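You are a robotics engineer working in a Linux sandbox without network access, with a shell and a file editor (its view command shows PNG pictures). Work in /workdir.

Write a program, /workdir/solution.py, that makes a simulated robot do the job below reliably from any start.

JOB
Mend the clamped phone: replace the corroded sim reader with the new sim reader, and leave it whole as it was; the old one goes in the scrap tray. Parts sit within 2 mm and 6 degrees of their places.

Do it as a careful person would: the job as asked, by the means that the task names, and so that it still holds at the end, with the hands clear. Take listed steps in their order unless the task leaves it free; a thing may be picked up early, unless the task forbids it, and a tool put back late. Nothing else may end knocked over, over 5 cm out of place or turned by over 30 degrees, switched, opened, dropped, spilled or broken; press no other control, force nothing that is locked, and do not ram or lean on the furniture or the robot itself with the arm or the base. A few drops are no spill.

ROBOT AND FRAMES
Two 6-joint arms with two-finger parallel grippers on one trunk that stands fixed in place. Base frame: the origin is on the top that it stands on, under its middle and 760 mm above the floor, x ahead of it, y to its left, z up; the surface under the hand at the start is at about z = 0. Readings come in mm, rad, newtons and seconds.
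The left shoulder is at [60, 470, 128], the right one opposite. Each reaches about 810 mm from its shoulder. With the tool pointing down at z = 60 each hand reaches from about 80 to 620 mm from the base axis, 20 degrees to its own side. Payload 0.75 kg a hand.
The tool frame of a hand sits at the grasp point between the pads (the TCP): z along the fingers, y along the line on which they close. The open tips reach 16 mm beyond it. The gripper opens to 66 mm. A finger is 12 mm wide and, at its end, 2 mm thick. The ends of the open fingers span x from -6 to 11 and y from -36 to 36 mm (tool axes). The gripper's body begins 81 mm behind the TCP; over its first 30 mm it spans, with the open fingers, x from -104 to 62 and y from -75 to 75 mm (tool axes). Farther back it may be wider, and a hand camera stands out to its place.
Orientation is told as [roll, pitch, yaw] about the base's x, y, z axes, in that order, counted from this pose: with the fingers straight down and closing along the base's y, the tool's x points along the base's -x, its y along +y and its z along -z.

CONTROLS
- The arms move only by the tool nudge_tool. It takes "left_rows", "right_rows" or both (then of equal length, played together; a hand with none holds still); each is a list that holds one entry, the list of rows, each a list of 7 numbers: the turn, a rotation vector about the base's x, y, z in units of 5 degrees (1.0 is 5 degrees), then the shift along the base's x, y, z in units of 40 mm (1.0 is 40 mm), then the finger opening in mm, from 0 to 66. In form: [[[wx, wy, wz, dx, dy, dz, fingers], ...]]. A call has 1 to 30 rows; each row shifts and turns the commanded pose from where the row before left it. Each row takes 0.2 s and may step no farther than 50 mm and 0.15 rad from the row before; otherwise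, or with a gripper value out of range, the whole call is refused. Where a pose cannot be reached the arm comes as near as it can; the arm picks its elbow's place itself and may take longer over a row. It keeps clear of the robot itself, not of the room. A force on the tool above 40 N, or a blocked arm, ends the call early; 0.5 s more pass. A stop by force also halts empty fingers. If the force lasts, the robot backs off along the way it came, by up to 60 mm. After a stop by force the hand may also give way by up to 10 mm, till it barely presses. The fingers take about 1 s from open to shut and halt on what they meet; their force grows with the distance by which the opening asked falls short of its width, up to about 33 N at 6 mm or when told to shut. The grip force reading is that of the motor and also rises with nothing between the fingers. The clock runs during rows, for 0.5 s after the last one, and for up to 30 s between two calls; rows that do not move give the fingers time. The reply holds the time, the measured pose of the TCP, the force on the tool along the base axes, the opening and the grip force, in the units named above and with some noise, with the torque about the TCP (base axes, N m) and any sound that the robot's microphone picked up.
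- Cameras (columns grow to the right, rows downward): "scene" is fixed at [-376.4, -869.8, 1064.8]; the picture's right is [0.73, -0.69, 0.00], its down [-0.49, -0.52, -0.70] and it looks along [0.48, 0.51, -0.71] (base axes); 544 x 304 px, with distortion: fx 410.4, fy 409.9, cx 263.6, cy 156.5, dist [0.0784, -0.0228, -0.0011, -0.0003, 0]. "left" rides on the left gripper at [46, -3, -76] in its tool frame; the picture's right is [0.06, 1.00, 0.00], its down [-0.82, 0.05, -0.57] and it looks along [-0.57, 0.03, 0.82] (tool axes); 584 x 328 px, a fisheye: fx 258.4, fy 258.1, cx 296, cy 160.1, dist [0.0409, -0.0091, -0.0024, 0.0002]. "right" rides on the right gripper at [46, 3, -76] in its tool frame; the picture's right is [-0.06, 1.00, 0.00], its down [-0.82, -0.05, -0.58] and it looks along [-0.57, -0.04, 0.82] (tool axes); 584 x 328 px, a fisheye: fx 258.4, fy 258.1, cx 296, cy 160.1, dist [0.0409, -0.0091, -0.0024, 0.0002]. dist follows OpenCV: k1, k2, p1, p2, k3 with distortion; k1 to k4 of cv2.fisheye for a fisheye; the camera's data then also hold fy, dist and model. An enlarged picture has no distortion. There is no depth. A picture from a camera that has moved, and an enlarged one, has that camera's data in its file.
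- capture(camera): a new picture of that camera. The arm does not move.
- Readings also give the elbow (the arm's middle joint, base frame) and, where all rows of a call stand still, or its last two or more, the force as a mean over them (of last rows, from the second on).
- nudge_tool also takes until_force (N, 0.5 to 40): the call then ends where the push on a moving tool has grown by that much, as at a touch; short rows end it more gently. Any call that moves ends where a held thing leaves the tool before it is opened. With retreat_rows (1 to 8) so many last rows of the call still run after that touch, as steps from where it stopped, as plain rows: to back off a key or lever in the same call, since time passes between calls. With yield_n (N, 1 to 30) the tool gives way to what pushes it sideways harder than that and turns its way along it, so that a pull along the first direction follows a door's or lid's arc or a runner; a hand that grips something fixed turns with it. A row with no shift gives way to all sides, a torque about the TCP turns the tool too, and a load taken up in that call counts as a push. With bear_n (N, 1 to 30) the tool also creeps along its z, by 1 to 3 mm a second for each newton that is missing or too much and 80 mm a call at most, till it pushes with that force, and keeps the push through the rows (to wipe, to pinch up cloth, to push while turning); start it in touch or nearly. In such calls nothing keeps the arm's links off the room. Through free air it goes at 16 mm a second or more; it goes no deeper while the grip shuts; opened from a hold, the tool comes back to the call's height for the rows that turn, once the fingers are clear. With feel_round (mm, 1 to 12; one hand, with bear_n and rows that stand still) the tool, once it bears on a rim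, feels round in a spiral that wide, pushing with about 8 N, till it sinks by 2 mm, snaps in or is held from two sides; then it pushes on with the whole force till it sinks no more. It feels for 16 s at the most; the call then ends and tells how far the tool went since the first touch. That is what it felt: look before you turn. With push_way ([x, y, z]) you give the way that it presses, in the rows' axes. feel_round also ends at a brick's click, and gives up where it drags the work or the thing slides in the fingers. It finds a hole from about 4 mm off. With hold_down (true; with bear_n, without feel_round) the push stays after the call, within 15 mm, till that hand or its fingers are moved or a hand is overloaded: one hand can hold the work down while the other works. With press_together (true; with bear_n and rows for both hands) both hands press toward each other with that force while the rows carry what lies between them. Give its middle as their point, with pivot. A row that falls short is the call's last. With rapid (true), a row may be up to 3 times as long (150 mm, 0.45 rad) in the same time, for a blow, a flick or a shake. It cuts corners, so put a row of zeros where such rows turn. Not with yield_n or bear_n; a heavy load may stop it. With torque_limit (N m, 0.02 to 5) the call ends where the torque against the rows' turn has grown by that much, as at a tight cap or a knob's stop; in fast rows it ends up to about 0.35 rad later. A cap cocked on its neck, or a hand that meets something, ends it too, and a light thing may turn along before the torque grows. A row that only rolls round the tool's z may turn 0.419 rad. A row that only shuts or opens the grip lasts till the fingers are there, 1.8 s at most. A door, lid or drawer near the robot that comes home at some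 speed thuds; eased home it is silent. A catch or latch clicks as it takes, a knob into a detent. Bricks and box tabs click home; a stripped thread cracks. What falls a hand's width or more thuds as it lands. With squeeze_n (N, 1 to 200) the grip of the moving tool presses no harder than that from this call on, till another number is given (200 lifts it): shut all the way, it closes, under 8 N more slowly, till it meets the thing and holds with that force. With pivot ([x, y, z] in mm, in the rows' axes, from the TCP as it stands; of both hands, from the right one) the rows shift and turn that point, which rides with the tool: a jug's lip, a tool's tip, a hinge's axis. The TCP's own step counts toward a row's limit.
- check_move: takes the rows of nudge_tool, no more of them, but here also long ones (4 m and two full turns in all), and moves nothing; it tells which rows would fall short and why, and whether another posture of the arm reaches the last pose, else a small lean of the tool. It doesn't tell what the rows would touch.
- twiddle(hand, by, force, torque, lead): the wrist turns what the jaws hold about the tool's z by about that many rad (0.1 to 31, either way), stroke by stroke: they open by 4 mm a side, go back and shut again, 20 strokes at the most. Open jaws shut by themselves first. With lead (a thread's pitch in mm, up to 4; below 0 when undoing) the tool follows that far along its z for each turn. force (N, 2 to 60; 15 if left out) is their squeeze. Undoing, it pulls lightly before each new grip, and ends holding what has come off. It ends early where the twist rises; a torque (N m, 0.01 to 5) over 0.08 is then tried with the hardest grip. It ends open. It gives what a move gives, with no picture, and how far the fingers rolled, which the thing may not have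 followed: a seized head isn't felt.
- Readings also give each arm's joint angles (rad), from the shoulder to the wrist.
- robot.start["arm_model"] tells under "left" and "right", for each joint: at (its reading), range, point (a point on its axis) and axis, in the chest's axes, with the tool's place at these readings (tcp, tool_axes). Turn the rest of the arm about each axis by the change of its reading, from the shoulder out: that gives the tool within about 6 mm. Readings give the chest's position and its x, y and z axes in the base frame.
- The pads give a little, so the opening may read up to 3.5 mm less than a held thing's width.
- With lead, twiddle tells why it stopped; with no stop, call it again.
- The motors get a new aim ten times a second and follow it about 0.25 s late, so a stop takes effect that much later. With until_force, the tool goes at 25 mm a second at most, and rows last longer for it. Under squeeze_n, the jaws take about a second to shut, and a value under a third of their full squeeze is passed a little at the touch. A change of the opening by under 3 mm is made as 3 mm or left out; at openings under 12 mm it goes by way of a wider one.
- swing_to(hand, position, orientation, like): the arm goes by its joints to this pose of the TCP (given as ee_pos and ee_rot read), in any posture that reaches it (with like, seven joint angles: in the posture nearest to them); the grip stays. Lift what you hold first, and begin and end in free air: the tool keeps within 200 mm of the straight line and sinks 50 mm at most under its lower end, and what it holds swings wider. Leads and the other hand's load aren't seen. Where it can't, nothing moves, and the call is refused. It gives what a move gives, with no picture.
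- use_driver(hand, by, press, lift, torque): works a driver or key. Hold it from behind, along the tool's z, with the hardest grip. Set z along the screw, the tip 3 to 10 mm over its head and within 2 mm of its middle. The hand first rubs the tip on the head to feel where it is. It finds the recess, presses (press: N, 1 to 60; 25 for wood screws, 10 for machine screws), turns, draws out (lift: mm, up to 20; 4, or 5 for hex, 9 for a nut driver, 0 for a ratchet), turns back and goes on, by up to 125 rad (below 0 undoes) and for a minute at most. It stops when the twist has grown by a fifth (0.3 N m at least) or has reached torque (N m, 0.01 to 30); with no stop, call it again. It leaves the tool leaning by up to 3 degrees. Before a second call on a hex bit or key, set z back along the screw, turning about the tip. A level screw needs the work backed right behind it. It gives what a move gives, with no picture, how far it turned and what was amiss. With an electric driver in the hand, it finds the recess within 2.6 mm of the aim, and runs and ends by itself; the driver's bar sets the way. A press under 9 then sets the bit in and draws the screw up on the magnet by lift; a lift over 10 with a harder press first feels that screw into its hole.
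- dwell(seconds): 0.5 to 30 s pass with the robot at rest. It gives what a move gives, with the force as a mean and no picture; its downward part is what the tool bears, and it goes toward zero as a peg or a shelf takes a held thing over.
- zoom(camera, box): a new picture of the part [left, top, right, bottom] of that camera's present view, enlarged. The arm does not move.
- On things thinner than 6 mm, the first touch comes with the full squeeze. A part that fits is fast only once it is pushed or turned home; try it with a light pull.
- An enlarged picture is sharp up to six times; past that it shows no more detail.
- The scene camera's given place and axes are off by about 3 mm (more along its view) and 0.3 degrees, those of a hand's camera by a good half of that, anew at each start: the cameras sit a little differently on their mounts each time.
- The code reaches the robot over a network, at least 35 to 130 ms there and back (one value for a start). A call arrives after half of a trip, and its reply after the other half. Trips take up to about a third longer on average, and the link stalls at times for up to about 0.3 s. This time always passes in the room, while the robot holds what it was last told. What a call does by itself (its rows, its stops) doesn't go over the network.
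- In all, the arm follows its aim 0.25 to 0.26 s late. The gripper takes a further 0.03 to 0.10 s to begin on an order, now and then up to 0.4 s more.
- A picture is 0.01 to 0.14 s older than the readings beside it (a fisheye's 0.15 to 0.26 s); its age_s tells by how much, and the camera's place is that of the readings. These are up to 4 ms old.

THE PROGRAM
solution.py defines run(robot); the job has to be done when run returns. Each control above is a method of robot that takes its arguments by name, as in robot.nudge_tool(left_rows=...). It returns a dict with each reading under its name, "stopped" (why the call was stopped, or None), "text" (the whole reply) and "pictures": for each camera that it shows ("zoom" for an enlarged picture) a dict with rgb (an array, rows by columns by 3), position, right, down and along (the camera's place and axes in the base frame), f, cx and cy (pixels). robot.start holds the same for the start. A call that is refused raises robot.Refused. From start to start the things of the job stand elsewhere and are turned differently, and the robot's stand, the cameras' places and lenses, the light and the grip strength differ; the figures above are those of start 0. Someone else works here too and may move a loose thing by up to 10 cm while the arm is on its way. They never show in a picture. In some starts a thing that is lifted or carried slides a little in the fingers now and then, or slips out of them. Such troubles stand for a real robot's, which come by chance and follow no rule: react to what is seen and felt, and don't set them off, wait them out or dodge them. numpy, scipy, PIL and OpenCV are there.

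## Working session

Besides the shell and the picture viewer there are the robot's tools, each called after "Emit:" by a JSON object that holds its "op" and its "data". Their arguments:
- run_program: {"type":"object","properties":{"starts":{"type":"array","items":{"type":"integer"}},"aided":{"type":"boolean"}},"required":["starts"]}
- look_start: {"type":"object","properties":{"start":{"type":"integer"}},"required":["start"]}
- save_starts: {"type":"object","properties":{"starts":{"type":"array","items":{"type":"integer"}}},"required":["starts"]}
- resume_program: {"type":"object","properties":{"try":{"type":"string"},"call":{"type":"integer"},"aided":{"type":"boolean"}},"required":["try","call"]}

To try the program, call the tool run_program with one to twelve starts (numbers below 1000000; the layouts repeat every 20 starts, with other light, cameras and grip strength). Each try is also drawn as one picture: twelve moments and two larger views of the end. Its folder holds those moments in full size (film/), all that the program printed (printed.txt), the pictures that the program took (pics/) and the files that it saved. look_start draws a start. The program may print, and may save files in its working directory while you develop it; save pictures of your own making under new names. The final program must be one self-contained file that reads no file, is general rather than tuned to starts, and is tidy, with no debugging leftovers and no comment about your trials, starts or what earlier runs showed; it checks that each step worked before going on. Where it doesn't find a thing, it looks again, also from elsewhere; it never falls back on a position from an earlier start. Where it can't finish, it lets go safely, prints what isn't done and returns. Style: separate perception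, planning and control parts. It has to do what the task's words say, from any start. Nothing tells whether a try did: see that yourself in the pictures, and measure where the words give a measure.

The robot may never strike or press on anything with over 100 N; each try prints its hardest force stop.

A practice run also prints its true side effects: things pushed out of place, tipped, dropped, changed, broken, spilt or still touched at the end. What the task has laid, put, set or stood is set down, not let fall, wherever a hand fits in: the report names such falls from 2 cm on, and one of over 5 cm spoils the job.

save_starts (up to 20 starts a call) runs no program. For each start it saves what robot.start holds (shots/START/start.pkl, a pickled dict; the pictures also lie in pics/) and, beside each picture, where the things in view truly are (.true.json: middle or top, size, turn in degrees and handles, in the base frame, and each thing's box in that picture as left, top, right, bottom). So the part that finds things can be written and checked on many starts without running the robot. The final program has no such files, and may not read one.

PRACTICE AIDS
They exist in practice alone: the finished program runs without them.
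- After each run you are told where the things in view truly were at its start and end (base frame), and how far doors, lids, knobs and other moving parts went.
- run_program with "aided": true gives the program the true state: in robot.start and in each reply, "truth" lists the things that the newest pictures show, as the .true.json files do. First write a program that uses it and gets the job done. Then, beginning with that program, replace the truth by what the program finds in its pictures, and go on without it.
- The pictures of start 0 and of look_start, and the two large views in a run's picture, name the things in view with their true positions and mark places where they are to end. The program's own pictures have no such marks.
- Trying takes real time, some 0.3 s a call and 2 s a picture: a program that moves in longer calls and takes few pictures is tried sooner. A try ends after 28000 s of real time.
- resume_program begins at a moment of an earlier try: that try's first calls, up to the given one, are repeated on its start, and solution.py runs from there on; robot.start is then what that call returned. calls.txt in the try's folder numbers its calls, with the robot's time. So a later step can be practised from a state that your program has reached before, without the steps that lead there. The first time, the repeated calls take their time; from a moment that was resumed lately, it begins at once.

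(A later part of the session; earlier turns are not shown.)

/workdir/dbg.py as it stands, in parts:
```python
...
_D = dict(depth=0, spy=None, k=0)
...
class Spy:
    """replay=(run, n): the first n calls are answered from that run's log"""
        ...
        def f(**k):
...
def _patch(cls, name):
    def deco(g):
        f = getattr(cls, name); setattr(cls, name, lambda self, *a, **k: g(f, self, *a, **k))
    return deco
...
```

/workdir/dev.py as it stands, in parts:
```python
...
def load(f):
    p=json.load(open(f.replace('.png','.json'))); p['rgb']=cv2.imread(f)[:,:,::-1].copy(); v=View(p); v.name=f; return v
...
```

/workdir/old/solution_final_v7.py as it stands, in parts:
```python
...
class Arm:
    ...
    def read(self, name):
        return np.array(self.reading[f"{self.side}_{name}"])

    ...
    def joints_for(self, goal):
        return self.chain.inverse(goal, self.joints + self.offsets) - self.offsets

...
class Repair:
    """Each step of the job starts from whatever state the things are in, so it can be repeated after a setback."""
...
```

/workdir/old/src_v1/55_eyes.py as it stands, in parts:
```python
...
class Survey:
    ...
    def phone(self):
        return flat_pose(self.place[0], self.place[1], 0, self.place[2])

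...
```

```bash
cd /workdir
cat > an13.py <<'E'
# replays a logged run offline and lists every coarse step: python3 an13.py run
import sys,os,glob,pickle
run=sys.argv[1]; os.makedirs('/tmp/rp'+run,exist_ok=True); os.chdir('/tmp/rp'+run)
exec(''.join(open(f).read() for f in sorted(glob.glob('/workdir/old/src_v7/[0-9]*.py')))+open('/workdir/dbg.py').read())
class Done(BaseException): pass
class R:
    Refused=KeyError; start=None
    def __getattr__(s,n): raise Done()
S=[]
@_patch(Arm,'step_to')
def _(f,self,goal):
    t=self.tip; j=self.joints; sl=self.slack.copy(); turn=self.joints_for(goal)-j; f(self,goal); h=job.left if self.side=='left' else job.right
    S.append(dict(n=_D['spy'].n,side=self.side,held=h.held and h.held.name,start=t,goal=goal,end=self.tip,turn=turn,jerr=self.joints-j-turn,slack=sl,phone=job.phone.pose,F=self.read('contact_force')))
n=len(pickle.load(open('/workdir/runs/%s/log.pkl'%run,'rb')))
job=Repair(Spy(R(),(run,n)))
try: job.run()
except Done: pass
pickle.dump(S,open('/tmp/steps_%s.pkl'%run,'wb'))
E
nproc; for s in 40 41 42 43 44 45 46 47 48 49 50 51; do echo 038_start$s; done | OMP_NUM_THREADS=1 timeout 560 xargs -P4 -n1 python3 an13.py 2>&1 | sort | uniq -c
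cat > an14.py <<'E'
import pickle,glob,numpy as np
np.set_printoptions(precision=1,suppress=True,linewidth=160)
S=[dict(s,run=f[-6:-4]) for f in sorted(glob.glob('/tmp/steps_*.pkl')) for s in pickle.load(open(f,'rb'))]
for s in S:
    s['e']=(s['end']-s['goal'])[:3,3]; d=(s['goal']-s['start'])[:3,3]; s['dz']=d[2]; s['dxy']=np.hypot(*d[:2])
def show(name,L):
    if not L: return
    e=np.array([s['e'] for s in L]); print('%-34s n=%3d z err pct0,5,50,95,100'%(name,len(L)),np.percentile(e[:,2],[0,5,50,95,100]),'xy 50,100',np.percentile(np.hypot(e[:,0],e[:,1]),[50,100]))
low=[s for s in S if s['goal'][2,3]<70]
show('empty, from high',[s for s in low if not s['held'] and s['dz']<-60])
show('  of these leaning holder',[s for s in low if not s['held'] and s['dz']<-60 and s['goal'][2,2]>-.8])
show('empty, level travel',[s for s in low if not s['held'] and abs(s['dz'])<60 and s['dxy']>20])
show('held, level travel',[s for s in low if s['held'] and s['dxy']>20])
show('held, up',[s for s in low if s['held'] and s['dxy']<20 and s['dz']>3])
show('held, down',[s for s in low if s['held'] and s['dxy']<20 and s['dz']<-3])
show('empty, up',[s for s in low if not s['held'] and s['dxy']<20 and s['dz']>3])
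show('empty, down',[s for s in low if not s['held'] and s['dxy']<20 and -60<s['dz']<-3])
for s in sorted(low,key=lambda s:s['e'][2])[:14]:
    print(s['run'],s['n'],s['side'],s['held'],'goal z %.0f dz %.0f dxy %.0f'%(s['goal'][2,3],s['dz'],s['dxy']),s['e'],'turn',s['turn'][[1,2,4]]*1e3,'jerr',s['jerr'][[1,2,4]]*1e3)
E
python3 an14.py
```

```text
2
     12                       ~~~~^^^^^^^^^^^^^^^^^^^^^^^^^^^^^^^^^^^^^
     12     n=len(pickle.load(open('/workdir/runs/%s/log.pkl'%run,'rb')))
     12   File "/workdir/an13.py", line 14, in <module>
      1 FileNotFoundError: [Errno 2] No such file or directory: '/workdir/runs/<function run at 0x7f08e7f842c0>/log.pkl'
      1 FileNotFoundError: [Errno 2] No such file or directory: '/workdir/runs/<function run at 0x7f0b0296c2c0>/log.pkl'
      1 FileNotFoundError: [Errno 2] No such file or directory: '/workdir/runs/<function run at 0x7f2bd8c8c2c0>/log.pkl'
      1 FileNotFoundError: [Errno 2] No such file or directory: '/workdir/runs/<function run at 0x7f33cebc42c0>/log.pkl'
      1 FileNotFoundError: [Errno 2] No such file or directory: '/workdir/runs/<function run at 0x7f4278e302c0>/log.pkl'
      1 FileNotFoundError: [Errno 2] No such file or directory: '/workdir/runs/<function run at 0x7f5d4e0fc2c0>/log.pkl'
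      1 FileNotFoundError: [Errno 2] No such file or directory: '/workdir/runs/<function run at 0x7f64ffa282c0>/log.pkl'
      1 FileNotFoundError: [Errno 2] No such file or directory: '/workdir/runs/<function run at 0x7f6881f282c0>/log.pkl'
      1 FileNotFoundError: [Errno 2] No such file or directory: '/workdir/runs/<function run at 0x7f866492c2c0>/log.pkl'
      1 FileNotFoundError: [Errno 2] No such file or directory: '/workdir/runs/<function run at 0x7f912b08c2c0>/log.pkl'
      1 FileNotFoundError: [Errno 2] No such file or directory: '/workdir/runs/<function run at 0x7f98b11642c0>/log.pkl'
      1 FileNotFoundError: [Errno 2] No such file or directory: '/workdir/runs/<function run at 0x7fa1314482c0>/log.pkl'
     12 Traceback (most recent call last):
```

```bash
cd /workdir && sed -i "s/^run=sys.argv\[1\]; os.makedirs('\/tmp\/rp'+run,exist_ok=True); os.chdir('\/tmp\/rp'+run)/RN=sys.argv[1]; os.makedirs('\/tmp\/rp'+RN,exist_ok=True); os.chdir('\/tmp\/rp'+RN)/; s/%run/%RN/g; s/(run,n)/(RN,n)/" an13.py && for s in 40 41 42 43 44 45 46 47 48 49 50 51; do echo 038_start$s; done | OMP_NUM_THREADS=1 timeout 570 xargs -P2 -n1 python3 an13.py 2>&1 | sort | uniq -c | tail -5; python3 an14.py
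```

```text
     12     replayed; drift 0
     12 The phone is mended.
empty, from high                   n= 48 z err pct0,5,50,95,100 [-16.2 -14.1  -8.6   0.1   0.7] xy 50,100 [ 3.2 14.8]
  of these leaning holder          n= 12 z err pct0,5,50,95,100 [-16.2 -15.3 -12.   -7.4  -6.4] xy 50,100 [11.3 14.8]
empty, level travel                n= 38 z err pct0,5,50,95,100 [-11.1  -9.7  -1.9   7.9   9.6] xy 50,100 [ 2.7 18.5]
held, level travel                 n=122 z err pct0,5,50,95,100 [-8.7 -6.9  1.3  5.6  8.4] xy 50,100 [2.5 9.4]
held, up                           n= 77 z err pct0,5,50,95,100 [-2.7 -2.   1.   4.1  5.8] xy 50,100 [1.4 4.6]
held, down                         n= 40 z err pct0,5,50,95,100 [-5.  -4.2 -2.5  2.3  3. ] xy 50,100 [2.2 4.7]
empty, up                          n=269 z err pct0,5,50,95,100 [-23.7 -21.8  -0.6   3.1   7.1] xy 50,100 [1.7 8.4]
empty, down                        n= 11 z err pct0,5,50,95,100 [-4.6 -4.4 -0.3  0.9  1.2] xy 50,100 [1.  2.5]
48 282 right None goal z 62 dz 24 dxy 1 [ -5.2  -5.6 -23.7] turn [  17.3 -113.   116.2] jerr [ 19.5  43.1 -19.2]
42 263 right None goal z 62 dz 24 dxy 0 [ -3.6  -6.3 -23.3] turn [  14.6 -106.   110.5] jerr [ 22.1  37.6 -13.8]
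46 256 right None goal z 62 dz 24 dxy 1 [ -3.3  -5.2 -23.1] turn [  13.1 -104.9  106.9] jerr [30.6 20.8 -6.1]
48 235 right None goal z 60 dz 24 dxy 0 [ -3.2  -4.6 -23. ] turn [  12.2 -103.5  113.6] jerr [36.7  9.6  0.4]
43 168 left None goal z 54 dz 23 dxy 1 [ -3.3   6.6 -23. ] turn [  20.5 -115.8  113.8] jerr [ 15.6  48.2 -23.1]
46 166 left None goal z 54 dz 24 dxy 0 [ -6.    2.6 -22.9] turn [  3.3 -86.9 103.9] jerr [36.3 11.6 -4.2]
46 207 right None goal z 60 dz 24 dxy 1 [ -2.3  -5.  -22.8] turn [  7.7 -94.  103.1] jerr [31.1 19.2 -7.3]
50 249 right None goal z 62 dz 24 dxy 1 [ -3.3  -6.1 -22.6] turn [  4.9 -88.4 101.6] jerr [ 24.6  31.9 -15.5]
47 164 left None goal z 54 dz 24 dxy 0 [ -4.4   6.3 -22.6] turn [  1.5 -82.1  99.4] jerr [28.3 24.  -4.2]
48 171 left None goal z 54 dz 24 dxy 2 [ -3.3   5.9 -22.2] turn [  9.2 -97.5 106.5] jerr [ 24.5  30.6 -15. ]
41 167 left None goal z 54 dz 23 dxy 1 [ -5.1   3.1 -22.2] turn [  8.6 -93.6 103.1] jerr [30.5 18.7 -8.5]
40 214 right None goal z 60 dz 24 dxy 2 [ -1.6  -3.8 -22.1] turn [  4.9 -89.7 103.5] jerr [37.3  8.1 -4.4]
47 202 right None goal z 60 dz 24 dxy 1 [ -4.   -4.7 -21.9] turn [  7.3 -92.8 101.5] jerr [27.6 22.7 -8.1]
42 222 right None goal z 60 dz 24 dxy 1 [ -2.1  -3.9 -21.8] turn [  2.9 -85.4 101. ] jerr [40.1 -0.   5.8]
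```

```bash
cd /workdir && ls && wc -l src/*.py && cat src/70_planning.py src/75_arm.py
```

```text
an1.py
an10.py
an11.py
an12.py
an13.py
an14.py
an2.py
an3.py
an4.py
an5.py
an6.py
an7.py
an8.py
an9.py
build.sh
cam.py
dbg.py
dev.py
e1.py
e2.py
e3.py
e4.py
ed.py
exp.py
exp2.py
f1.py
fit.py
g1.py
g2.py
g3.py
g4.py
g5.py
id1.py
id2.py
id3.py
k_031_start1.npy
k_031_start24.npy
kin.py
lg.py
m1.py
m2.py
m3.pkl
m3.py
m4.py
m5.pkl
m5.py
m6.pkl
m6.py
m7.py
m8.py
main.py
mont.py
o.png
o1.py
old
pics
poses005.pkl
rp.py
runs
shots
sm.sh
solution.py
src
start0
t1.py
t2.py
t3.py
tr.sh
x1.py
x2.py
xl.py
xlib.py
   25 src/00_head.py
   71 src/10_geometry.py
  177 src/20_tracking.py
   95 src/30_models.py
   85 src/40_finding.py
   95 src/55_eyes.py
  183 src/60_things.py
  138 src/70_planning.py
  255 src/75_arm.py
  432 src/80_job.py
    4 src/90_run.py
 1560 total


# ======================================================================================================
# Planning
# ======================================================================================================

CLEAR_HEIGHT = 46.0
HOLDER_AT, HOLDER_LEAN, HOLDER_OPENING = -38.0, -0.78, 59.0

# Where the searches begin: for the phone between the arms, and for the rest beyond the phone's two ends.
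BETWEEN_THE_ARMS = flat_pose(320, -20, 0, -np.pi / 2)
RIGHT_OF_PHONE, LEFT_OF_PHONE = shift(195, -10, 10), shift(-150, 0, 10)


def upright(thing_pose):
    return flat_pose(*thing_pose[:3, 3], yaw_of(thing_pose))


def raised(a, by):
    return shift(z=by) @ a


def hand_pose(place, turn=0.0, lean=0.0):
    """The tip at a place, closing along its y. With no turn the camera is on its -x side; a negative lean tips
    the hand toward the camera's side."""
    return place @ pose(rot(UP * turn) @ POINTING_DOWN @ rot([0, lean, 0]))


def home_turn(hand):
    """The turn, in the phone's frame, that puts a hand's camera on the side of its own shoulder."""
    return np.pi if hand.own_end > 0 else 0.0


def viewpoint(hand, target, distance, swing=0.0):
    """A pose within reach from which the hand's camera sees a point, just clear of the finger tips."""
    in_tip_frame = inv(hand.eye.mount)[:3, 3] + distance * np.array([-np.sin(0.34), 0, np.cos(0.34)])
    turn = hand.own_end * (np.pi / 2 - swing)
    for lean in np.arange(-0.1, -0.8, -0.1):
        goal = hand_pose(shift(*target), turn, lean) @ shift(*-in_tip_frame)
        if hand.arm.reaches(goal):
            break
    return goal


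def resting_pose(hand, phone):
    return hand_pose(flat_pose(290, phone.pose[1, 3] - hand.own_end * 240, 180, 0), hand.own_end * np.pi / 2)


def holder_pose(phone, height):
    """The left hand leans away from the right one and stands astride the phone, on the clamp's plate."""
    return hand_pose(upright(phone.pose) @ shift(HOLDER_AT, 0, PLATE_TOP + 3.5 + height), 0, HOLDER_LEAN)


def spots_aside(phone, part):
    """Places on the bench between the phone and the robot; long parts go toward the right, short ones left."""
    wanted = np.interp(part.size[0], (20, 54, 112), (-80, 10, 125))
    places = [(x, y) for x in range(-130, 171, 5) for y in (-100, -115, -130, -145, -160)]
    places.sort(key=lambda place: np.hypot(place[0] - wanted, place[1] + 100))
    frame = flat_pose(*phone.pose[:2, 3], 0, yaw_of(phone.pose))
    return [frame @ shift(x, y) for x, y in places]


def clearance(part, at, other):
    """About the gap between a part at a pose and another thing."""
    between = other.pose[:2, 3] - at[:2, 3]
    return max(abs(between @ axis) - sum(np.abs(axis @ where[:2, :2]) @ thing.size[:2] / 2
                                         for thing, where in ((part, at), (other, other.pose)))
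               for axis in (*at[:2, :2].T, *other.pose[:2, :2].T))


def search_views(hand, around):
    """Viewpoints within reach that together cover the bench round a pose, each with the place that it looks at."""
    for x, y, swing in ((0, 0, 0), (0, 0, 0.8), (-80, 0, 0.4), (0, 90, 0.4), (0, -90, 0.4), (80, 0, 0.4),
                        (-80, 90, 0.4), (-80, -90, 0.4), (70, 90, 0.4), (70, -90, 0.4)):
        place = shift(x, y) @ around
        goal = viewpoint(hand, (*place[:2, 3], 20), 210, swing)
        if hand.arm.reaches(goal):
            yield goal, place


def grip_pose(part, turn=0.0):
    """The tip's pose on a part. The hand stands upright, unless the part clearly leans."""
    return hand_pose((part.pose if tilt_of(part.pose) > 0.1 else upright(part.pose)) @ part.grip_at, turn)


def choose_grip(part, hands, destinations):
    """A hand and its turn for taking a part, such that it can go on to the first destination that allows it."""
    for destination in destinations:
        for hand in hands:
            for turn in (home_turn(hand), home_turn(hand) + np.pi):
                poses = grip_pose(part, turn), hand_pose(upright(destination) @ part.grip_at, turn)
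                if all(hand.arm.reaches(raised(at, 25)) for at in poses):
                    return hand, turn
    raise GiveUp(f"the {part.name} is out of reach")


def can_bring(hand, destination):
    """Whether a hand reaches far enough to put its part at a pose."""
    return hand.arm.reaches(raised(destination @ inv(hand.hold), 25), spare=0.02)


def holds_squarely(hand):
    """Whether a hand is seen to hold its part level and near the middle, as a fit needs it."""
    grip = inv(hand.hold)
    return (hand.hold_known and tilt_of(grip) > np.pi - 0.15
            and abs(grip[0, 3] - hand.held.grip_at[0, 3]) < 0.2 * hand.held.size[0])


def seat_error(part, at, phone):
    """The shift and the turn of a part at a pose from its seat."""
    return to_step(inv(phone.pose @ part.seat) @ at)


def lies_in_seat(part, phone):
    """Whether a part is in its seat, if not yet all the way down."""
    error = seat_error(part, part.pose, phone)
    return (np.hypot(*error[:2]) < 1.7 and abs(error[5]) < 0.07
            and np.abs(error[3:5] * part.size[1::-1] / 2).max() < 2.6)


def may_stick(part, at, phone):
    """Whether a part at a pose is so deep in its seat that lifting it might lift the phone, too."""
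    error = seat_error(part, at, phone)
    return np.hypot(*error[:2]) < 4 and error[2] < part.guided + 1 and abs(error[5]) < 0.1


def displaced(a, phone, by):
    """A pose shifted along the phone's axes."""
    return shift(*phone.pose[:3, :3] @ by) @ a


def place_in_tray(tray, phone):
    return upright(tray.pose) @ flat_pose(0, 0, 4, wrapped(yaw_of(phone.pose) - yaw_of(tray.pose)))


def lies_in_tray(part, tray):
    place = (inv(tray.pose) @ part.pose)[:3, 3]
    return bool(np.all(np.abs(place[:2]) < tray.size[:2] / 2 - 8) and place[2] < 10)


# ======================================================================================================
# Control: an arm and its hand
# ======================================================================================================

TIP = shift(4, 0, 16)
OPEN = 66.0
TURNING_JOINTS = [0, 1, 3, 4, 5, 6]
SHOULDER, ELBOW, ROLL = 1, 2, 5
STRAIGHTEST_ELBOW = 0.45

# For each turning joint: its lag from friction, how much it gives under a load compared with the shoulder,
# and where a landing begins. RUN_IN is the share of that run-up that is left after each step of the landing.
DEAD_BAND = np.array([3.5, 15.0, 4.0, 1.5, 1.5, 2.0]) * 1e-3
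GIVE = np.array([1.0, 1.0, 2.0, 11.0, 11.0, 0.0])
RUN_UP = np.array([9.0, -52.0, 28.0, 4.0, -26.0, 8.0]) * 1e-3
RUN_IN = (1.0, 1.0, 0.6, 0.35, 0.18, 0.08, 0.03, 0.0)


class Chain:
    """An arm's kinematics as the robot tells them, from its joints to the point between the finger tips."""

    def __init__(self, start, side):
        model = start["arm_model"][side]
        chest = pose(np.array(start["chest axes"]).T, start["chest position"])
        self.rest = np.array(model["at"])[TURNING_JOINTS]
        self.ranges = np.array(model["range"])[TURNING_JOINTS]
        self.points = apply(chest, model["point"])[TURNING_JOINTS]
        self.axes = unit(np.array(model["axis"])[TURNING_JOINTS] @ chest[:3, :3].T)
        axes = Rotation.from_matrix(np.array(model["tool_axes"]).T).as_matrix()
        self.rest_tip = chest @ pose(axes, model["tcp"]) @ TIP

    def _links(self, joints):
        links = [np.eye(4)]
        for axis, point, angle in zip(self.axes, self.points, joints - self.rest):
            turn = rot(axis * angle)
            links.append(links[-1] @ pose(turn, point - turn @ point))
        return links

    def forward(self, joints):
        return self._links(joints)[-1] @ self.rest_tip

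    def jacobian(self, joints):
        links = self._links(joints)
        tip = (links[-1] @ self.rest_tip)[:3, 3]
        axes = np.array([link[:3, :3] @ axis for link, axis in zip(links, self.axes)])
        points = np.array([apply(link, point) for link, point in zip(links, self.points)])
        return np.vstack([np.cross(axes, tip - points).T, axes.T])

    def inverse(self, goal, joints):
        joints, weights = np.array(joints), np.array([1, 1, 1, 200, 200, 200.0])
        for _ in range(60):
            miss = gap(goal, self.forward(joints)) * weights
            if np.linalg.norm(miss) < 1e-3:
                break
            slope = self.jacobian(joints) * weights[:, None]
            step = np.linalg.solve(slope.T @ slope + np.eye(6), slope.T @ miss)
            joints += step * min(1, 0.3 / np.abs(step).max())
        joints[ROLL] = wrapped(joints[ROLL])
        return joints


class Arm:
    """Moves the point between one hand's finger tips to true poses, in spite of friction and joint offsets.

    Friction lets each joint lag behind its aim by up to its dead band; `slack` is that lag at present, and
    `lead` is how far the aims must lie from the joints' goals in a landing.
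    """

    def __init__(self, robot, side):
        self.robot, self.side = robot, side
        self.chain = Chain(robot.start, side)
        self.reading = robot.start
        self.offsets = np.zeros(6)
        self.command = pose(POINTING_DOWN, self.read("ee_pos")) @ TIP
        self.slack, self.lead, self.landings = np.zeros(6), np.zeros(6), 0
        self.opening = OPEN
        self.sounds = ""
        self.settled = True

    def call(self, control, **options):
        """Calls one of the robot's controls, and notes what was heard meanwhile."""
        try:
            reply = getattr(self.robot, control)(**options)
        except self.robot.Refused as refusal:
            raise Setback(f"{control} was refused: {refusal}") from refusal
        self.sounds += str(reply.get("heard", ""))
        return reply

    def read(self, name):
        return np.array(self.reading[f"{self.side}_{name}"])

    @property
    def width(self):
        return float(self.read("gripper_width"))

    @property
    def read_tip(self):
        return pose(Rotation.from_euler("xyz", self.read("ee_rot")).as_matrix() @ POINTING_DOWN,
                    self.read("ee_pos")) @ TIP

    @property
    def joints(self):
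        """The joint readings, refined by the finer reading of the pose."""
        coarse = self.read("joint angles")[TURNING_JOINTS]
        weights = 1 / np.array([0.2] * 3 + [4e-4] * 3)
        slope = self.chain.jacobian(coarse) * weights[:, None]
        miss = gap(self.read_tip, self.chain.forward(coarse)) * weights
        return coarse + np.linalg.solve(slope.T @ slope + np.eye(6) / 6e-4 ** 2, slope.T @ miss)

    def correction(self, joints, offsets):
        """What turns a pose that is read at these joint readings into the true one."""
        return self.chain.forward(joints + offsets) @ inv(self.chain.forward(joints))

    @property
    def tip(self):
        return self.correction(self.joints, self.offsets) @ self.read_tip

    def joints_for(self, goal):
        return self.chain.inverse(goal, self.joints + self.offsets) - self.offsets

    def reaches(self, goal, spare=0.05):
        """Whether the arm gets to a pose, with so much to spare in each joint and more in the elbow."""
        joints = self.joints_for(goal)
        low, high = self.chain.ranges.T
        return bool(np.linalg.norm(gap(goal, self.chain.forward(joints + self.offsets))) < 0.1
                    and joints[ELBOW] > STRAIGHTEST_ELBOW + 5 * spare
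                    and np.all((joints > low + spare) & (joints < high - spare)))

    @property
    def aim(self):
        return self.chain.inverse(self.command, self.joints)

    def _rows(self, start, end, row_mm):
        """Rows between two commanded poses. The robot rounds each shift to 0.1 mm, so they keep to that grid."""
        start, end = start @ inv(TIP), end @ inv(TIP)
        step = gap(end, start)
        count = int(max(1, np.ceil(np.linalg.norm(step[:3]) / row_mm), np.ceil(np.linalg.norm(step[3:]) / 0.14)))
        shifts = np.diff(np.round(np.linspace(start[:3, 3], end[:3, 3], count + 1), 1), axis=0)
        return [[float(v) for v in (*np.degrees(step[3:]) / 5 / count, *by / 40, self.opening)] for by in shifts]

    def send(self, *aims, still=4, row_mm=25.0, **options):
        """Takes the command along straight lines through these joint aims."""
        path = [self.command, *map(self.chain.forward, aims)]
        rows = [row for start, end in zip(path, path[1:]) for row in self._rows(start, end, row_mm)]
        rows += [[0, 0, 0, 0, 0, 0, float(self.opening)]] * still
        before, self.settled = self.aim - self.joints, still >= 6
        for first in range(0, len(rows), 30):
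            self.reading = self.call("nudge_tool", **{f"{self.side}_rows": [rows[first:first + 30]]}, **options)
            if self.reading["stopped"]:
                break
        self.command = path[-1]
        if self.reading["stopped"] or "now the measured one" in self.reading["text"]:
            self.command, self.landings = self.read_tip, 0
        self.slack = np.clip(self.slack + self.aim - self.joints - before, -DEAD_BAND, DEAD_BAND)
        if self.reading["stopped"]:
            raise Setback(f"the {self.side} arm was stopped: {self.reading['stopped']}")

    def step_to(self, goal):
        """One coarse move to a true pose, which first takes up the slack of every joint."""
        joints = self.joints
        turn = self.joints_for(goal) - joints
        aim = self.aim + DEAD_BAND * np.sign(turn) - self.slack
        halfway = [aim + turn / 2] if abs(turn[ROLL]) > 2 else []
        self.send(aim, *halfway, aim + turn)
        turned = np.abs(self.joints - joints) > 0.02
        self.slack[turned], self.landings = (DEAD_BAND * np.sign(turn))[turned], 0

    def land(self, goal):
        """One fine move. A short run-up brings each joint in from the same side every time, the tip from above."""
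        slack = -DEAD_BAND * np.sign(RUN_UP)
        if not self.landings:
            self.lead = self.aim - self.joints - self.slack + slack
        aim = self.joints_for(goal) + self.lead
        lifted = aim + RUN_UP * (np.arange(6) == SHOULDER)
        self.send(lifted, *(aim + RUN_UP * share for share in RUN_IN), still=6)
        self.slack, self.landings = slack, self.landings + 1
        self.lead += (aim - self.joints - self.lead) / min(self.landings, 2.5)

    def go_to(self, goal, within=6.0, height_within=None, tries=6):
        """Moves till the tip is that near a true pose, sideways and in height. Tells whether it is."""
        if not self.reaches(goal, spare=0.0):
            raise Setback(f"the {self.side} hand can't reach there")
        for left in range(tries, -1, -1):
            miss = gap(goal, self.tip)
            if (np.hypot(*miss[:2]) < within and abs(miss[2]) < (height_within or within)
                    and np.linalg.norm(miss[3:]) < 0.015 + within * 0.005 and (self.landings or within > 3)):
                return True
            near = np.hypot(*miss[:2]) < 12 and abs(miss[2]) < 35 and np.linalg.norm(miss[3:]) < 0.15
            if left:
                (self.land if near and within <= 3 else self.step_to)(goal)
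        return False

    def _upward(self, wrist):
        """The joint turns that lift the tip straight up by 1 mm; `wrist` weighs the wrist's part in them."""
        slope = self.chain.jacobian(self.joints + self.offsets)[:3]
        weighted = slope.T * np.array([1, 1, 1, wrist, wrist, 0])[:, None]
        return weighted @ np.linalg.solve(slope @ weighted, UP)

    def poised_over(self, goal, height):
        """The pose from which sinking by that height leads to a goal."""
        return self.chain.forward(self.joints_for(goal) + self.offsets + self._upward(0) * height)

    def sink(self, depth):
        """Goes straight down after a landing, with no joint turning back."""
        steps = np.linspace(0, depth, 3 + int(depth / 2))[1:]
        self.send(*(self.aim - self._upward(0) * steps[:, None]))

    def pull(self, height):
        """Goes straight up, sharing the load between the shoulder and the elbow."""
        upward = self._upward(12)
        slack = np.where(np.abs(upward) > 2e-4, DEAD_BAND * np.sign(upward), self.slack)
        aim = self.aim + slack - self.slack
        self.send(aim, aim + upward * height / 2, aim + upward * height, still=3)
        self.slack, self.landings = slack, 0

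    def bear(self, force, **options):
        """Pushes straight down with a force. The joints give under it, so the command has to go down at a slant."""
        slope = self.chain.jacobian(self.joints + self.offsets)[:3]
        way = -unit(slope @ (GIVE * slope[2]))
        self.send(still=10, bear_n=float(max(1.0, force * -way[2])), push_way=way.tolist(), **options)
        self.landings = 0

    def feel_round(self, width):
        """Lets what it holds seek its way down in a spiral. The robot tells the end of that as a stop."""
        with suppress(Setback):
            self.send(still=10, bear_n=8, push_way=[0, 0, -1], feel_round=width)
        self.landings = 0

    def settle(self):
        if not self.settled:
            self.reading, self.settled = self.call("dwell", seconds=0.6), True

    def set_fingers(self, opening):
        self.opening = opening
        self.send()


class Hand:
    """An arm, its camera, and the part that it holds; `hold` is that part's pose in the frame of the tip."""

    def __init__(self, robot, side):
        self.arm = Arm(robot, side)
        self.eye = Eye(self.arm)
        self.own_end = 1 if side == "right" else -1
        self.held, self.hold, self.hold_known = None, None, False

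    @property
    def held_pose(self):
        return self.arm.tip @ self.hold

    @property
    def has_lost_part(self):
        return bool(self.held) and self.arm.width < self.held.size[1] - 4
```

```bash
cd /workdir && cat src/80_job.py src/90_run.py
```

```text
# ======================================================================================================
# Control: the job
# ======================================================================================================

ATTEMPTS = 8


class Repair:
    """Each step of the job starts from whatever state the things are in, so it can be repeated after a setback."""

    def __init__(self, robot):
        self.left, self.right = Hand(robot, "left"), Hand(robot, "right")
        self.hands = self.right, self.left
        reader = dict(size=(20, 16, 4.6), seat=(BAY, 0, 25.05), grip_at=(0, 0, 2.5), lead_in=1.8, guided=1.0,
                      free_play=2.3, clicks=True, either_way=True)
        self.old_reader = Part("old SIM reader", edges=None, underside=(overturned_reader_edges, is_brown), **reader)
        self.new_reader = Part("new SIM reader", edges=new_reader_edges, pattern=new_reader_pattern(), **reader)
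        self.battery = Part("battery", (54, 36, 5.8), battery_edges, seat=(BAY, 0, 29.9), grip_at=(0, 0, 2.2),
                            lead_in=6.0, guided=2.4, free_play=1.8, clicks=False)
        self.cover = Part("cover", (112, 47.6, 13.9), cover_edges, seat=(0, 0, 24.1), grip_at=(6, 0, 5.0),
                          lead_in=12.0, guided=6.0, free_play=3.0, clicks=True, colour=is_red)
        self.phone = Phone([self.old_reader, self.battery, self.cover], self.new_reader)
        self.tray = Thing("scrap tray", (80, 60, 16), tray_edges, colour=is_yellow)
        self.sight = Sight(self.phone, self.hands)
        self.holding_down = False

    # ----- moving -----

    def move(self, hand, goal, within=6.0, height_within=None, tries=6):
        """Goes to a pose, by way of a height that clears everything."""
        arm = hand.arm
        clear = CLEAR_HEIGHT + (hand.held.grip_at[2, 3] if hand.held else 4)
        miss = gap(goal, arm.tip)
        if np.hypot(*miss[:2]) > 12 or np.linalg.norm(miss[3:]) > 0.25:
            if arm.tip[2, 3] < clear - 2:
                arm.go_to(raised(arm.tip, clear - arm.tip[2, 3]), within=5)
            if goal[2, 3] < clear:
                arm.go_to(raised(goal, clear - goal[2, 3]), within=8)
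        there = arm.go_to(goal, within, height_within, tries)
        if hand.has_lost_part:
            raise Setback(f"the {hand.held.name} slipped out")
        return there

    def rest(self, hand):
        self.move(hand, resting_pose(hand, self.phone), within=20)

    def make_way_for(self, hand):
        self.let_go_of_clamp()
        self.rest(self.left if hand is self.right else self.right)

    def holder_of(self, part):
        return next((hand for hand in self.hands if hand.held is part), None)

    # ----- looking -----

    def find(self, thing, hands=None, spreads=(ROUGH,)):
        """Seeks a thing round its last pose from one viewpoint after another, with the nearer hand first."""
        self.empty_hands()
        around = thing.pose
        for hand in hands or sorted(self.hands, key=lambda hand: hand.own_end * (around[1, 3] - 60)):
            self.make_way_for(hand)
            for goal, place in search_views(hand, around):
                self.move(hand, goal, within=15)
                if self.sight.spot(hand, thing, place, spreads):
                    return
        raise GiveUp(f"the {thing.name} was not found")

    def find_part(self, part):
        """Seeks a part that may have fallen, and at last by its underside, if it is of use that way up."""
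        try:
            self.find(part, spreads=(ROUGH, FALLEN))
        except GiveUp:
            if not part.underside:
                raise
            part.turn_over()
            self.find(part, spreads=(ROUGH, FALLEN))

    def see(self, hand, thing, spreads=(KNOWN, ROUGH)):
        """Measures a thing anew from where the hand is, and gives the picture."""
        for spread in spreads:
            view = self.sight.check(hand, thing, spread)
            if view:
                return view
        thing.lost = True
        raise Setback(f"the {thing.name} is not where it was")

    def find_fingers(self, hand):
        """Lets a hand's camera seek the finger tips against one background after another."""
        self.make_way_for(hand)
        for goal, _ in search_views(hand, self.phone.pose):
            self.move(hand, goal, within=15)
            if hand.eye.find_fingers():
                return
        raise GiveUp(f"the {hand.arm.side} finger tips were not seen")

    def survey_bench(self):
        """Finds the phone and calibrates both arms and their cameras by it."""
        self.phone.pose = BETWEEN_THE_ARMS
        for hand in self.hands:
            hand.arm.go_to(resting_pose(hand, self.phone), within=20)
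        for hand in reversed(self.hands):
            self.find_fingers(hand)
            self.find(self.phone, [hand], [UNCALIBRATED])
            for distance, swing in ((180, 0.9), (190, -0.4), (150, 0.2)):
                self.move(hand, viewpoint(hand, self.phone.pose[:3, 3] + 25 * UP, distance, swing), within=10)
                if not self.sight.check(hand, self.phone, UNCALIBRATED):
                    self.find(self.phone, [hand], [UNCALIBRATED])
        self.sight.survey.expect_jolts()
        self.tray.pose, self.new_reader.pose = self.phone.pose @ RIGHT_OF_PHONE, self.phone.pose @ LEFT_OF_PHONE
        self.find(self.tray)

    # ----- holding the clamp down -----

    def hold_clamp_down(self):
        if self.holding_down:
            return
        arm = self.left.arm
        self.make_way_for(self.left)
        arm.set_fingers(HOLDER_OPENING)
        self.move(self.left, holder_pose(self.phone, 32), within=3)
        self.see(self.left, self.phone)
        arm.go_to(holder_pose(self.phone, 16), within=1.8, height_within=3)
        arm.go_to(holder_pose(self.phone, 3), within=1.5, height_within=2)
        self.holding_down = True
        arm.bear(18, hold_down=True)
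        if abs(gap(arm.tip, holder_pose(self.phone, 0))[2]) > 6:
            raise Setback("the left hand does not stand on the clamp")

    def let_go_of_clamp(self):
        if self.holding_down:
            self.holding_down = False
            self.left.arm.bear(1)
            self.left.arm.go_to(holder_pose(self.phone, 40), within=6)

    # ----- taking and setting down -----

    def grip(self, hand, part, goal):
        """Shuts the fingers on a part, the lower the more often they have failed to get it. If they catch its
        surroundings instead, they try again a little higher."""
        arm, opening, lower = hand.arm, hand.arm.opening, min(0.5 * part.failed_grips, 1.5)
        part.disturbed, part.failed_grips = True, part.failed_grips + 1
        arm.go_to(raised(goal, part.size[2] - part.grip_at[2, 3] + 4), within=2, height_within=2)
        for higher in np.arange(-lower, 1.1, 0.5):
            arm.go_to(raised(goal, higher), within=1.3, height_within=0.45, tries=10)
            hand.hold = inv(shift(z=arm.tip[2, 3] - goal[2, 3]) @ goal) @ part.pose
            arm.set_fingers(0)
            too_wide = arm.width - (part.size[1] - 1.1)
            if abs(too_wide) < 1.6:
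                return
            if too_wide < 0:
                break
            arm.set_fingers(opening)
        raise Setback(f"the fingers missed the {part.name}")

    def take_out(self, part):
        """Pulls a part off the phone with the right hand, while the left one holds the clamp down."""
        hand, arm = self.right, self.right.arm
        if self.phone.lost:
            self.find(self.phone)
        self.hold_clamp_down()
        arm.set_fingers(part.size[1] + 12)
        self.move(hand, raised(hand_pose(self.phone.pose @ part.seat @ part.grip_at), 26), within=3)
        view = self.see(hand, self.phone)
        seat = self.phone.pose @ part.seat
        if not part.disturbed:
            part.pose, part.lost = seat, False
            if not part.colour:
                part.learn_looks(view, inv(hand.eye.camera_of(view)) @ seat)
        elif not self.sight.measure(hand, view, part, [seat, part.pose], ASKEW):
            part.lost = True
            self.phone.note_removal(part)
            raise Setback(f"the {part.name} is not where it was")
        self.grip(hand, part, grip_pose(part))
        start = arm.tip[2, 3]
        for _ in range(16):
            arm.pull(4)
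            if arm.width < part.size[1] - 4:
                raise Setback(f"the fingers slipped off the {part.name}")
            if arm.tip[2, 3] > start + part.lead_in + 3:
                break
        else:
            raise Setback(f"the {part.name} does not come off")
        self.phone.note_removal(part)
        self.lift(hand, part)
        self.move(hand, displaced(arm.tip, self.phone, (45, 0, 0)))
        return hand

    def lift(self, hand, part):
        hand.held, part.pose, arm = part, None, hand.arm
        self.move(hand, raised(arm.tip, CLEAR_HEIGHT + part.grip_at[2, 3] - arm.tip[2, 3]), within=4)
        self.sight.picture(hand, [])
        part.failed_grips = 0

    def pick_up(self, part, destination):
        """Takes a part, if possible with a hand that can bring it to a destination. Gives that hand."""
        if part.lost and part not in self.phone.stack:
            self.find_part(part)
        if part in self.phone.stack or may_stick(part, part.pose, self.phone):
            return self.take_out(part)
        if part.either_way and abs(wrapped(yaw_of(part.pose) - yaw_of(destination))) > np.pi / 2:
            part.pose = part.pose @ flat_pose(0, 0, 0, np.pi)
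        hand, turn = choose_grip(part, self.hands, (destination, self.free_spot(part, self.hands), part.pose))
        self.make_way_for(hand)
        hand.arm.set_fingers(part.size[1] + 12)
        self.move(hand, raised(grip_pose(part, turn), 26), within=3)
        self.see(hand, part, (ROUGH,))
        self.grip(hand, part, grip_pose(part, turn))
        self.lift(hand, part)
        return hand

    def fetch(self, part, destination, squarely=False):
        """Gives the hand that holds a part ready for a destination, after a change of grip on the bench if need be."""
        for _ in range(3):
            hand = self.holder_of(part) or self.pick_up(part, destination)
            if can_bring(hand, destination) and (holds_squarely(hand) or not squarely):
                return hand
            self.set_down(hand, self.free_spot(part, self.hands))
        raise Setback(f"the {part.name} can't be gripped well")

    def release(self, hand):
        """Opens the fingers and lifts them. A hand under a sideways load keeps one finger on the part, and would
        drag it up, so the fingers open on while the hand strays."""
        part, arm, start = hand.held, hand.arm, hand.arm.tip
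        part.pose, hand.held = hand.held_pose, None
        arm.set_fingers(part.size[1] + 9)
        for _ in range(3):
            room = (arm.width - part.size[1]) / 2 - abs((inv(start) @ arm.tip)[1, 3])
            if room < 1 and arm.opening < OPEN:
                arm.set_fingers(min(arm.opening + 7, OPEN))
        arm.go_to(raised(start, 24), within=4)

    def set_down(self, hand, place):
        part = hand.held
        if (inv(self.phone.pose) @ place)[0, 3] < 5:
            self.make_way_for(hand)
        self.move(hand, raised(place @ inv(hand.hold), 28))
        self.sight.picture(hand, [])
        self.move(hand, raised(place @ inv(hand.hold), 6), within=3)
        hand.arm.sink(hand.held_pose[2, 3] - place[2, 3] + 1.0)
        self.release(hand)
        if not self.sight.check(hand, part, ROUGH):
            self.find_part(part)

    def empty_hands(self):
        for hand in self.hands:
            if hand.held:
                self.set_down(hand, self.free_spot(hand.held, [hand]))

    def free_spot(self, part, hands):
        others = [thing for thing in (*self.phone.parts, self.tray)
                  if thing is not part and thing.pose is not None and thing not in self.phone.stack]
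        for place in spots_aside(self.phone, part):
            if (all(clearance(part, place, other) > 25 for other in others)
                    and all(hand.arm.reaches(raised(hand_pose(place, home_turn(hand)), 45)) for hand in hands)):
                return place
        raise GiveUp(f"there is no room to lay the {part.name} aside")

    # ----- fitting -----

    def look_before_covering(self):
        """The held cover hides the phone, so the empty hand measures it from where it will fit the cover."""
        hand, cover = self.right, self.cover
        if cover.lost:
            self.find_part(cover)
        if cover.pose is None or clearance(cover, cover.pose, self.phone) < 0:
            self.lay_aside(cover)
        self.make_way_for(hand)
        self.move(hand, raised(hand_pose(self.phone.pose @ cover.seat @ cover.grip_at, home_turn(hand)), 30), within=3)
        self.see(hand, self.phone)

    def lower_into_seat(self, hand):
        """Lowers the held part, and lifts it again where it strays sideways before the seat guides it."""
        part, arm = hand.held, hand.arm

        def goal():
            return self.phone.pose @ part.seat @ inv(hand.hold)

        if part is self.cover:
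            self.move(hand, displaced(goal() @ shift(45), self.phone, (0, -62, 26)))
            if not self.sight.confirms(hand, self.phone):
                self.phone.lost = True
                raise Setback("the phone is not where it was")
        else:
            self.move(hand, raised(goal(), 21), within=3)
            self.see(hand, self.phone)
        for _ in range(5):
            self.move(hand, arm.poised_over(goal(), part.lead_in + 4), within=2)
            if part is self.cover:
                self.sight.picture(hand, [])
            else:
                self.see(hand, self.phone)
            if not holds_squarely(hand):
                raise Setback(f"the {part.name} has slid in the fingers")
            self.move(hand, arm.poised_over(goal(), part.lead_in + 2), within=0.5, height_within=1.2, tries=12)
            arm.sink(gap(arm.tip, goal())[2] - part.guided)
            if np.hypot(*gap(arm.tip, goal())[:2]) < 0.9:
                break
        arm.sink(gap(arm.tip, goal())[2] + 1.0)
        if gap(arm.tip, goal())[2] > part.free_play:
            arm.feel_round(3)

    def press(self, hand, force):
        """Presses down and eases off again."""
        hand.arm.bear(force)
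        hand.arm.bear(2)

    def press_home(self, hand, part):
        """Presses a part that lies in its seat with the shut finger tips, and checks that it is home: one that
        clicks by its sound, any other by its height as felt and seen."""
        arm = hand.arm
        turn = np.pi * (abs(wrapped(yaw_of(arm.tip) - yaw_of(self.phone.pose))) < np.pi / 2)
        top = hand_pose(self.phone.pose @ part.seat @ shift(z=part.size[2]), turn)
        arm.set_fingers(0)
        for force in (22, 28, 30):
            arm.go_to(raised(top, 5), within=1.2, height_within=1.5)
            self.press(hand, force)
            felt = arm.tip[2, 3] - top[2, 3]
            arm.go_to(raised(top, 24), within=4)
            snapped = arm.sounds.rfind("snap") > arm.sounds.rfind("pop")
            if snapped if part.clicks else felt < 1.0:
                break
        arm.set_fingers(part.size[1] + 12)
        self.check_seat(hand, part)
        seen = seat_error(part, part.pose, self.phone)[2]
        if not (snapped if part.clicks else (felt + seen) / 2 < 1.1):
            raise Setback(f"the {part.name} does not go home")

    def check_seat(self, hand, part):
        view = self.see(hand, self.phone)
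        part.lost = not self.sight.measure(hand, view, part, [self.phone.pose @ part.seat, part.pose], ASKEW)
        if part.lost or not lies_in_seat(part, self.phone):
            raise Setback(f"the {part.name} is not in its seat")

    # ----- the steps -----

    def lay_aside(self, part):
        place = self.free_spot(part, [self.right])
        self.set_down(self.fetch(part, place), place)

    def scrap(self, part):
        if part in self.phone.stack:
            self.take_out(part)
        if self.tray.lost:
            self.find(self.tray)
        if part.lost:
            self.find_part(part)
        if self.holder_of(part) or not lies_in_tray(part, self.tray):
            hand = self.fetch(part, place_in_tray(self.tray, self.phone))
            self.make_way_for(hand)
            self.move(hand, raised(place_in_tray(self.tray, self.phone) @ inv(hand.hold), 29), within=5)
            self.see(hand, self.tray, (ROUGH,))
            self.set_down(hand, place_in_tray(self.tray, self.phone))
        if not lies_in_tray(part, self.tray):
            raise Setback(f"the {part.name} is not in the tray")

    def fit(self, part):
        if self.phone.lost:
            self.find(self.phone)
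        if part is self.cover:
            self.look_before_covering()
        hand = self.fetch(part, self.phone.pose @ part.seat, squarely=True)
        hand.arm.sounds = ""
        self.lower_into_seat(hand)
        self.press(hand, 16)
        self.release(hand)
        self.check_seat(hand, part)
        self.press_home(hand, part)
        self.phone.stack.append(part)
        part.disturbed = False

    def recover(self):
        """After a setback, notes a lost part, and takes empty fingers off what they touch."""
        for hand in self.hands:
            arm = hand.arm
            if hand is self.left:
                self.let_go_of_clamp()
            if hand.held:
                arm.send()
            if hand.has_lost_part:
                hand.held.pose, hand.held.lost, hand.held = upright(hand.held_pose), True, None
            if hand.held and may_stick(hand.held, hand.held_pose, self.phone):
                self.release(hand)
            if not hand.held and arm.opening == 0 and arm.width > 2:
                arm.set_fingers(min(arm.width + 9, OPEN))
            if arm.tip[2, 3] < CLEAR_HEIGHT:
                arm.go_to(raised(arm.tip, CLEAR_HEIGHT + 6 - arm.tip[2, 3]))
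            if not hand.held and arm.opening == 0:
                arm.set_fingers(OPEN)

    def attempt(self, step, *parts):
        for count in range(ATTEMPTS):
            try:
                if count:
                    self.recover()
                return step(*parts)
            except Setback as setback:
                print(f"Setback: {setback}.")
        raise GiveUp("it went wrong too often")

    def clear_hands(self):
        self.empty_hands()
        self.let_go_of_clamp()
        for hand in self.hands:
            self.rest(hand)

    def leave_safely(self):
        """Sets down what the hands hold and takes them clear, as far as that still works."""
        try:
            self.attempt(self.recover)
            self.attempt(self.clear_hands)
        except GiveUp as reason:
            print(f"The hands are not clear, as {reason}.")

    def run(self):
        steps = [("find the phone", self.survey_bench),
                 ("take the cover off", self.lay_aside, self.cover),
                 ("take the battery out", self.lay_aside, self.battery),
                 ("put the old SIM reader in the scrap tray", self.scrap, self.old_reader),
                 ("fit the new SIM reader", self.fit, self.new_reader),
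                 ("put the battery back", self.fit, self.battery),
                 ("close the cover", self.fit, self.cover),
                 ("take the hands clear", self.clear_hands)]
        try:
            while steps:
                self.attempt(*steps[0][1:])
                steps.pop(0)
            print("The phone is mended.")
        except GiveUp as reason:
            print(f"Giving up, as {reason}. Not done: {', '.join(step[0] for step in steps)}.")
            self.leave_safely()


def run(robot):
    Repair(robot).run()
```

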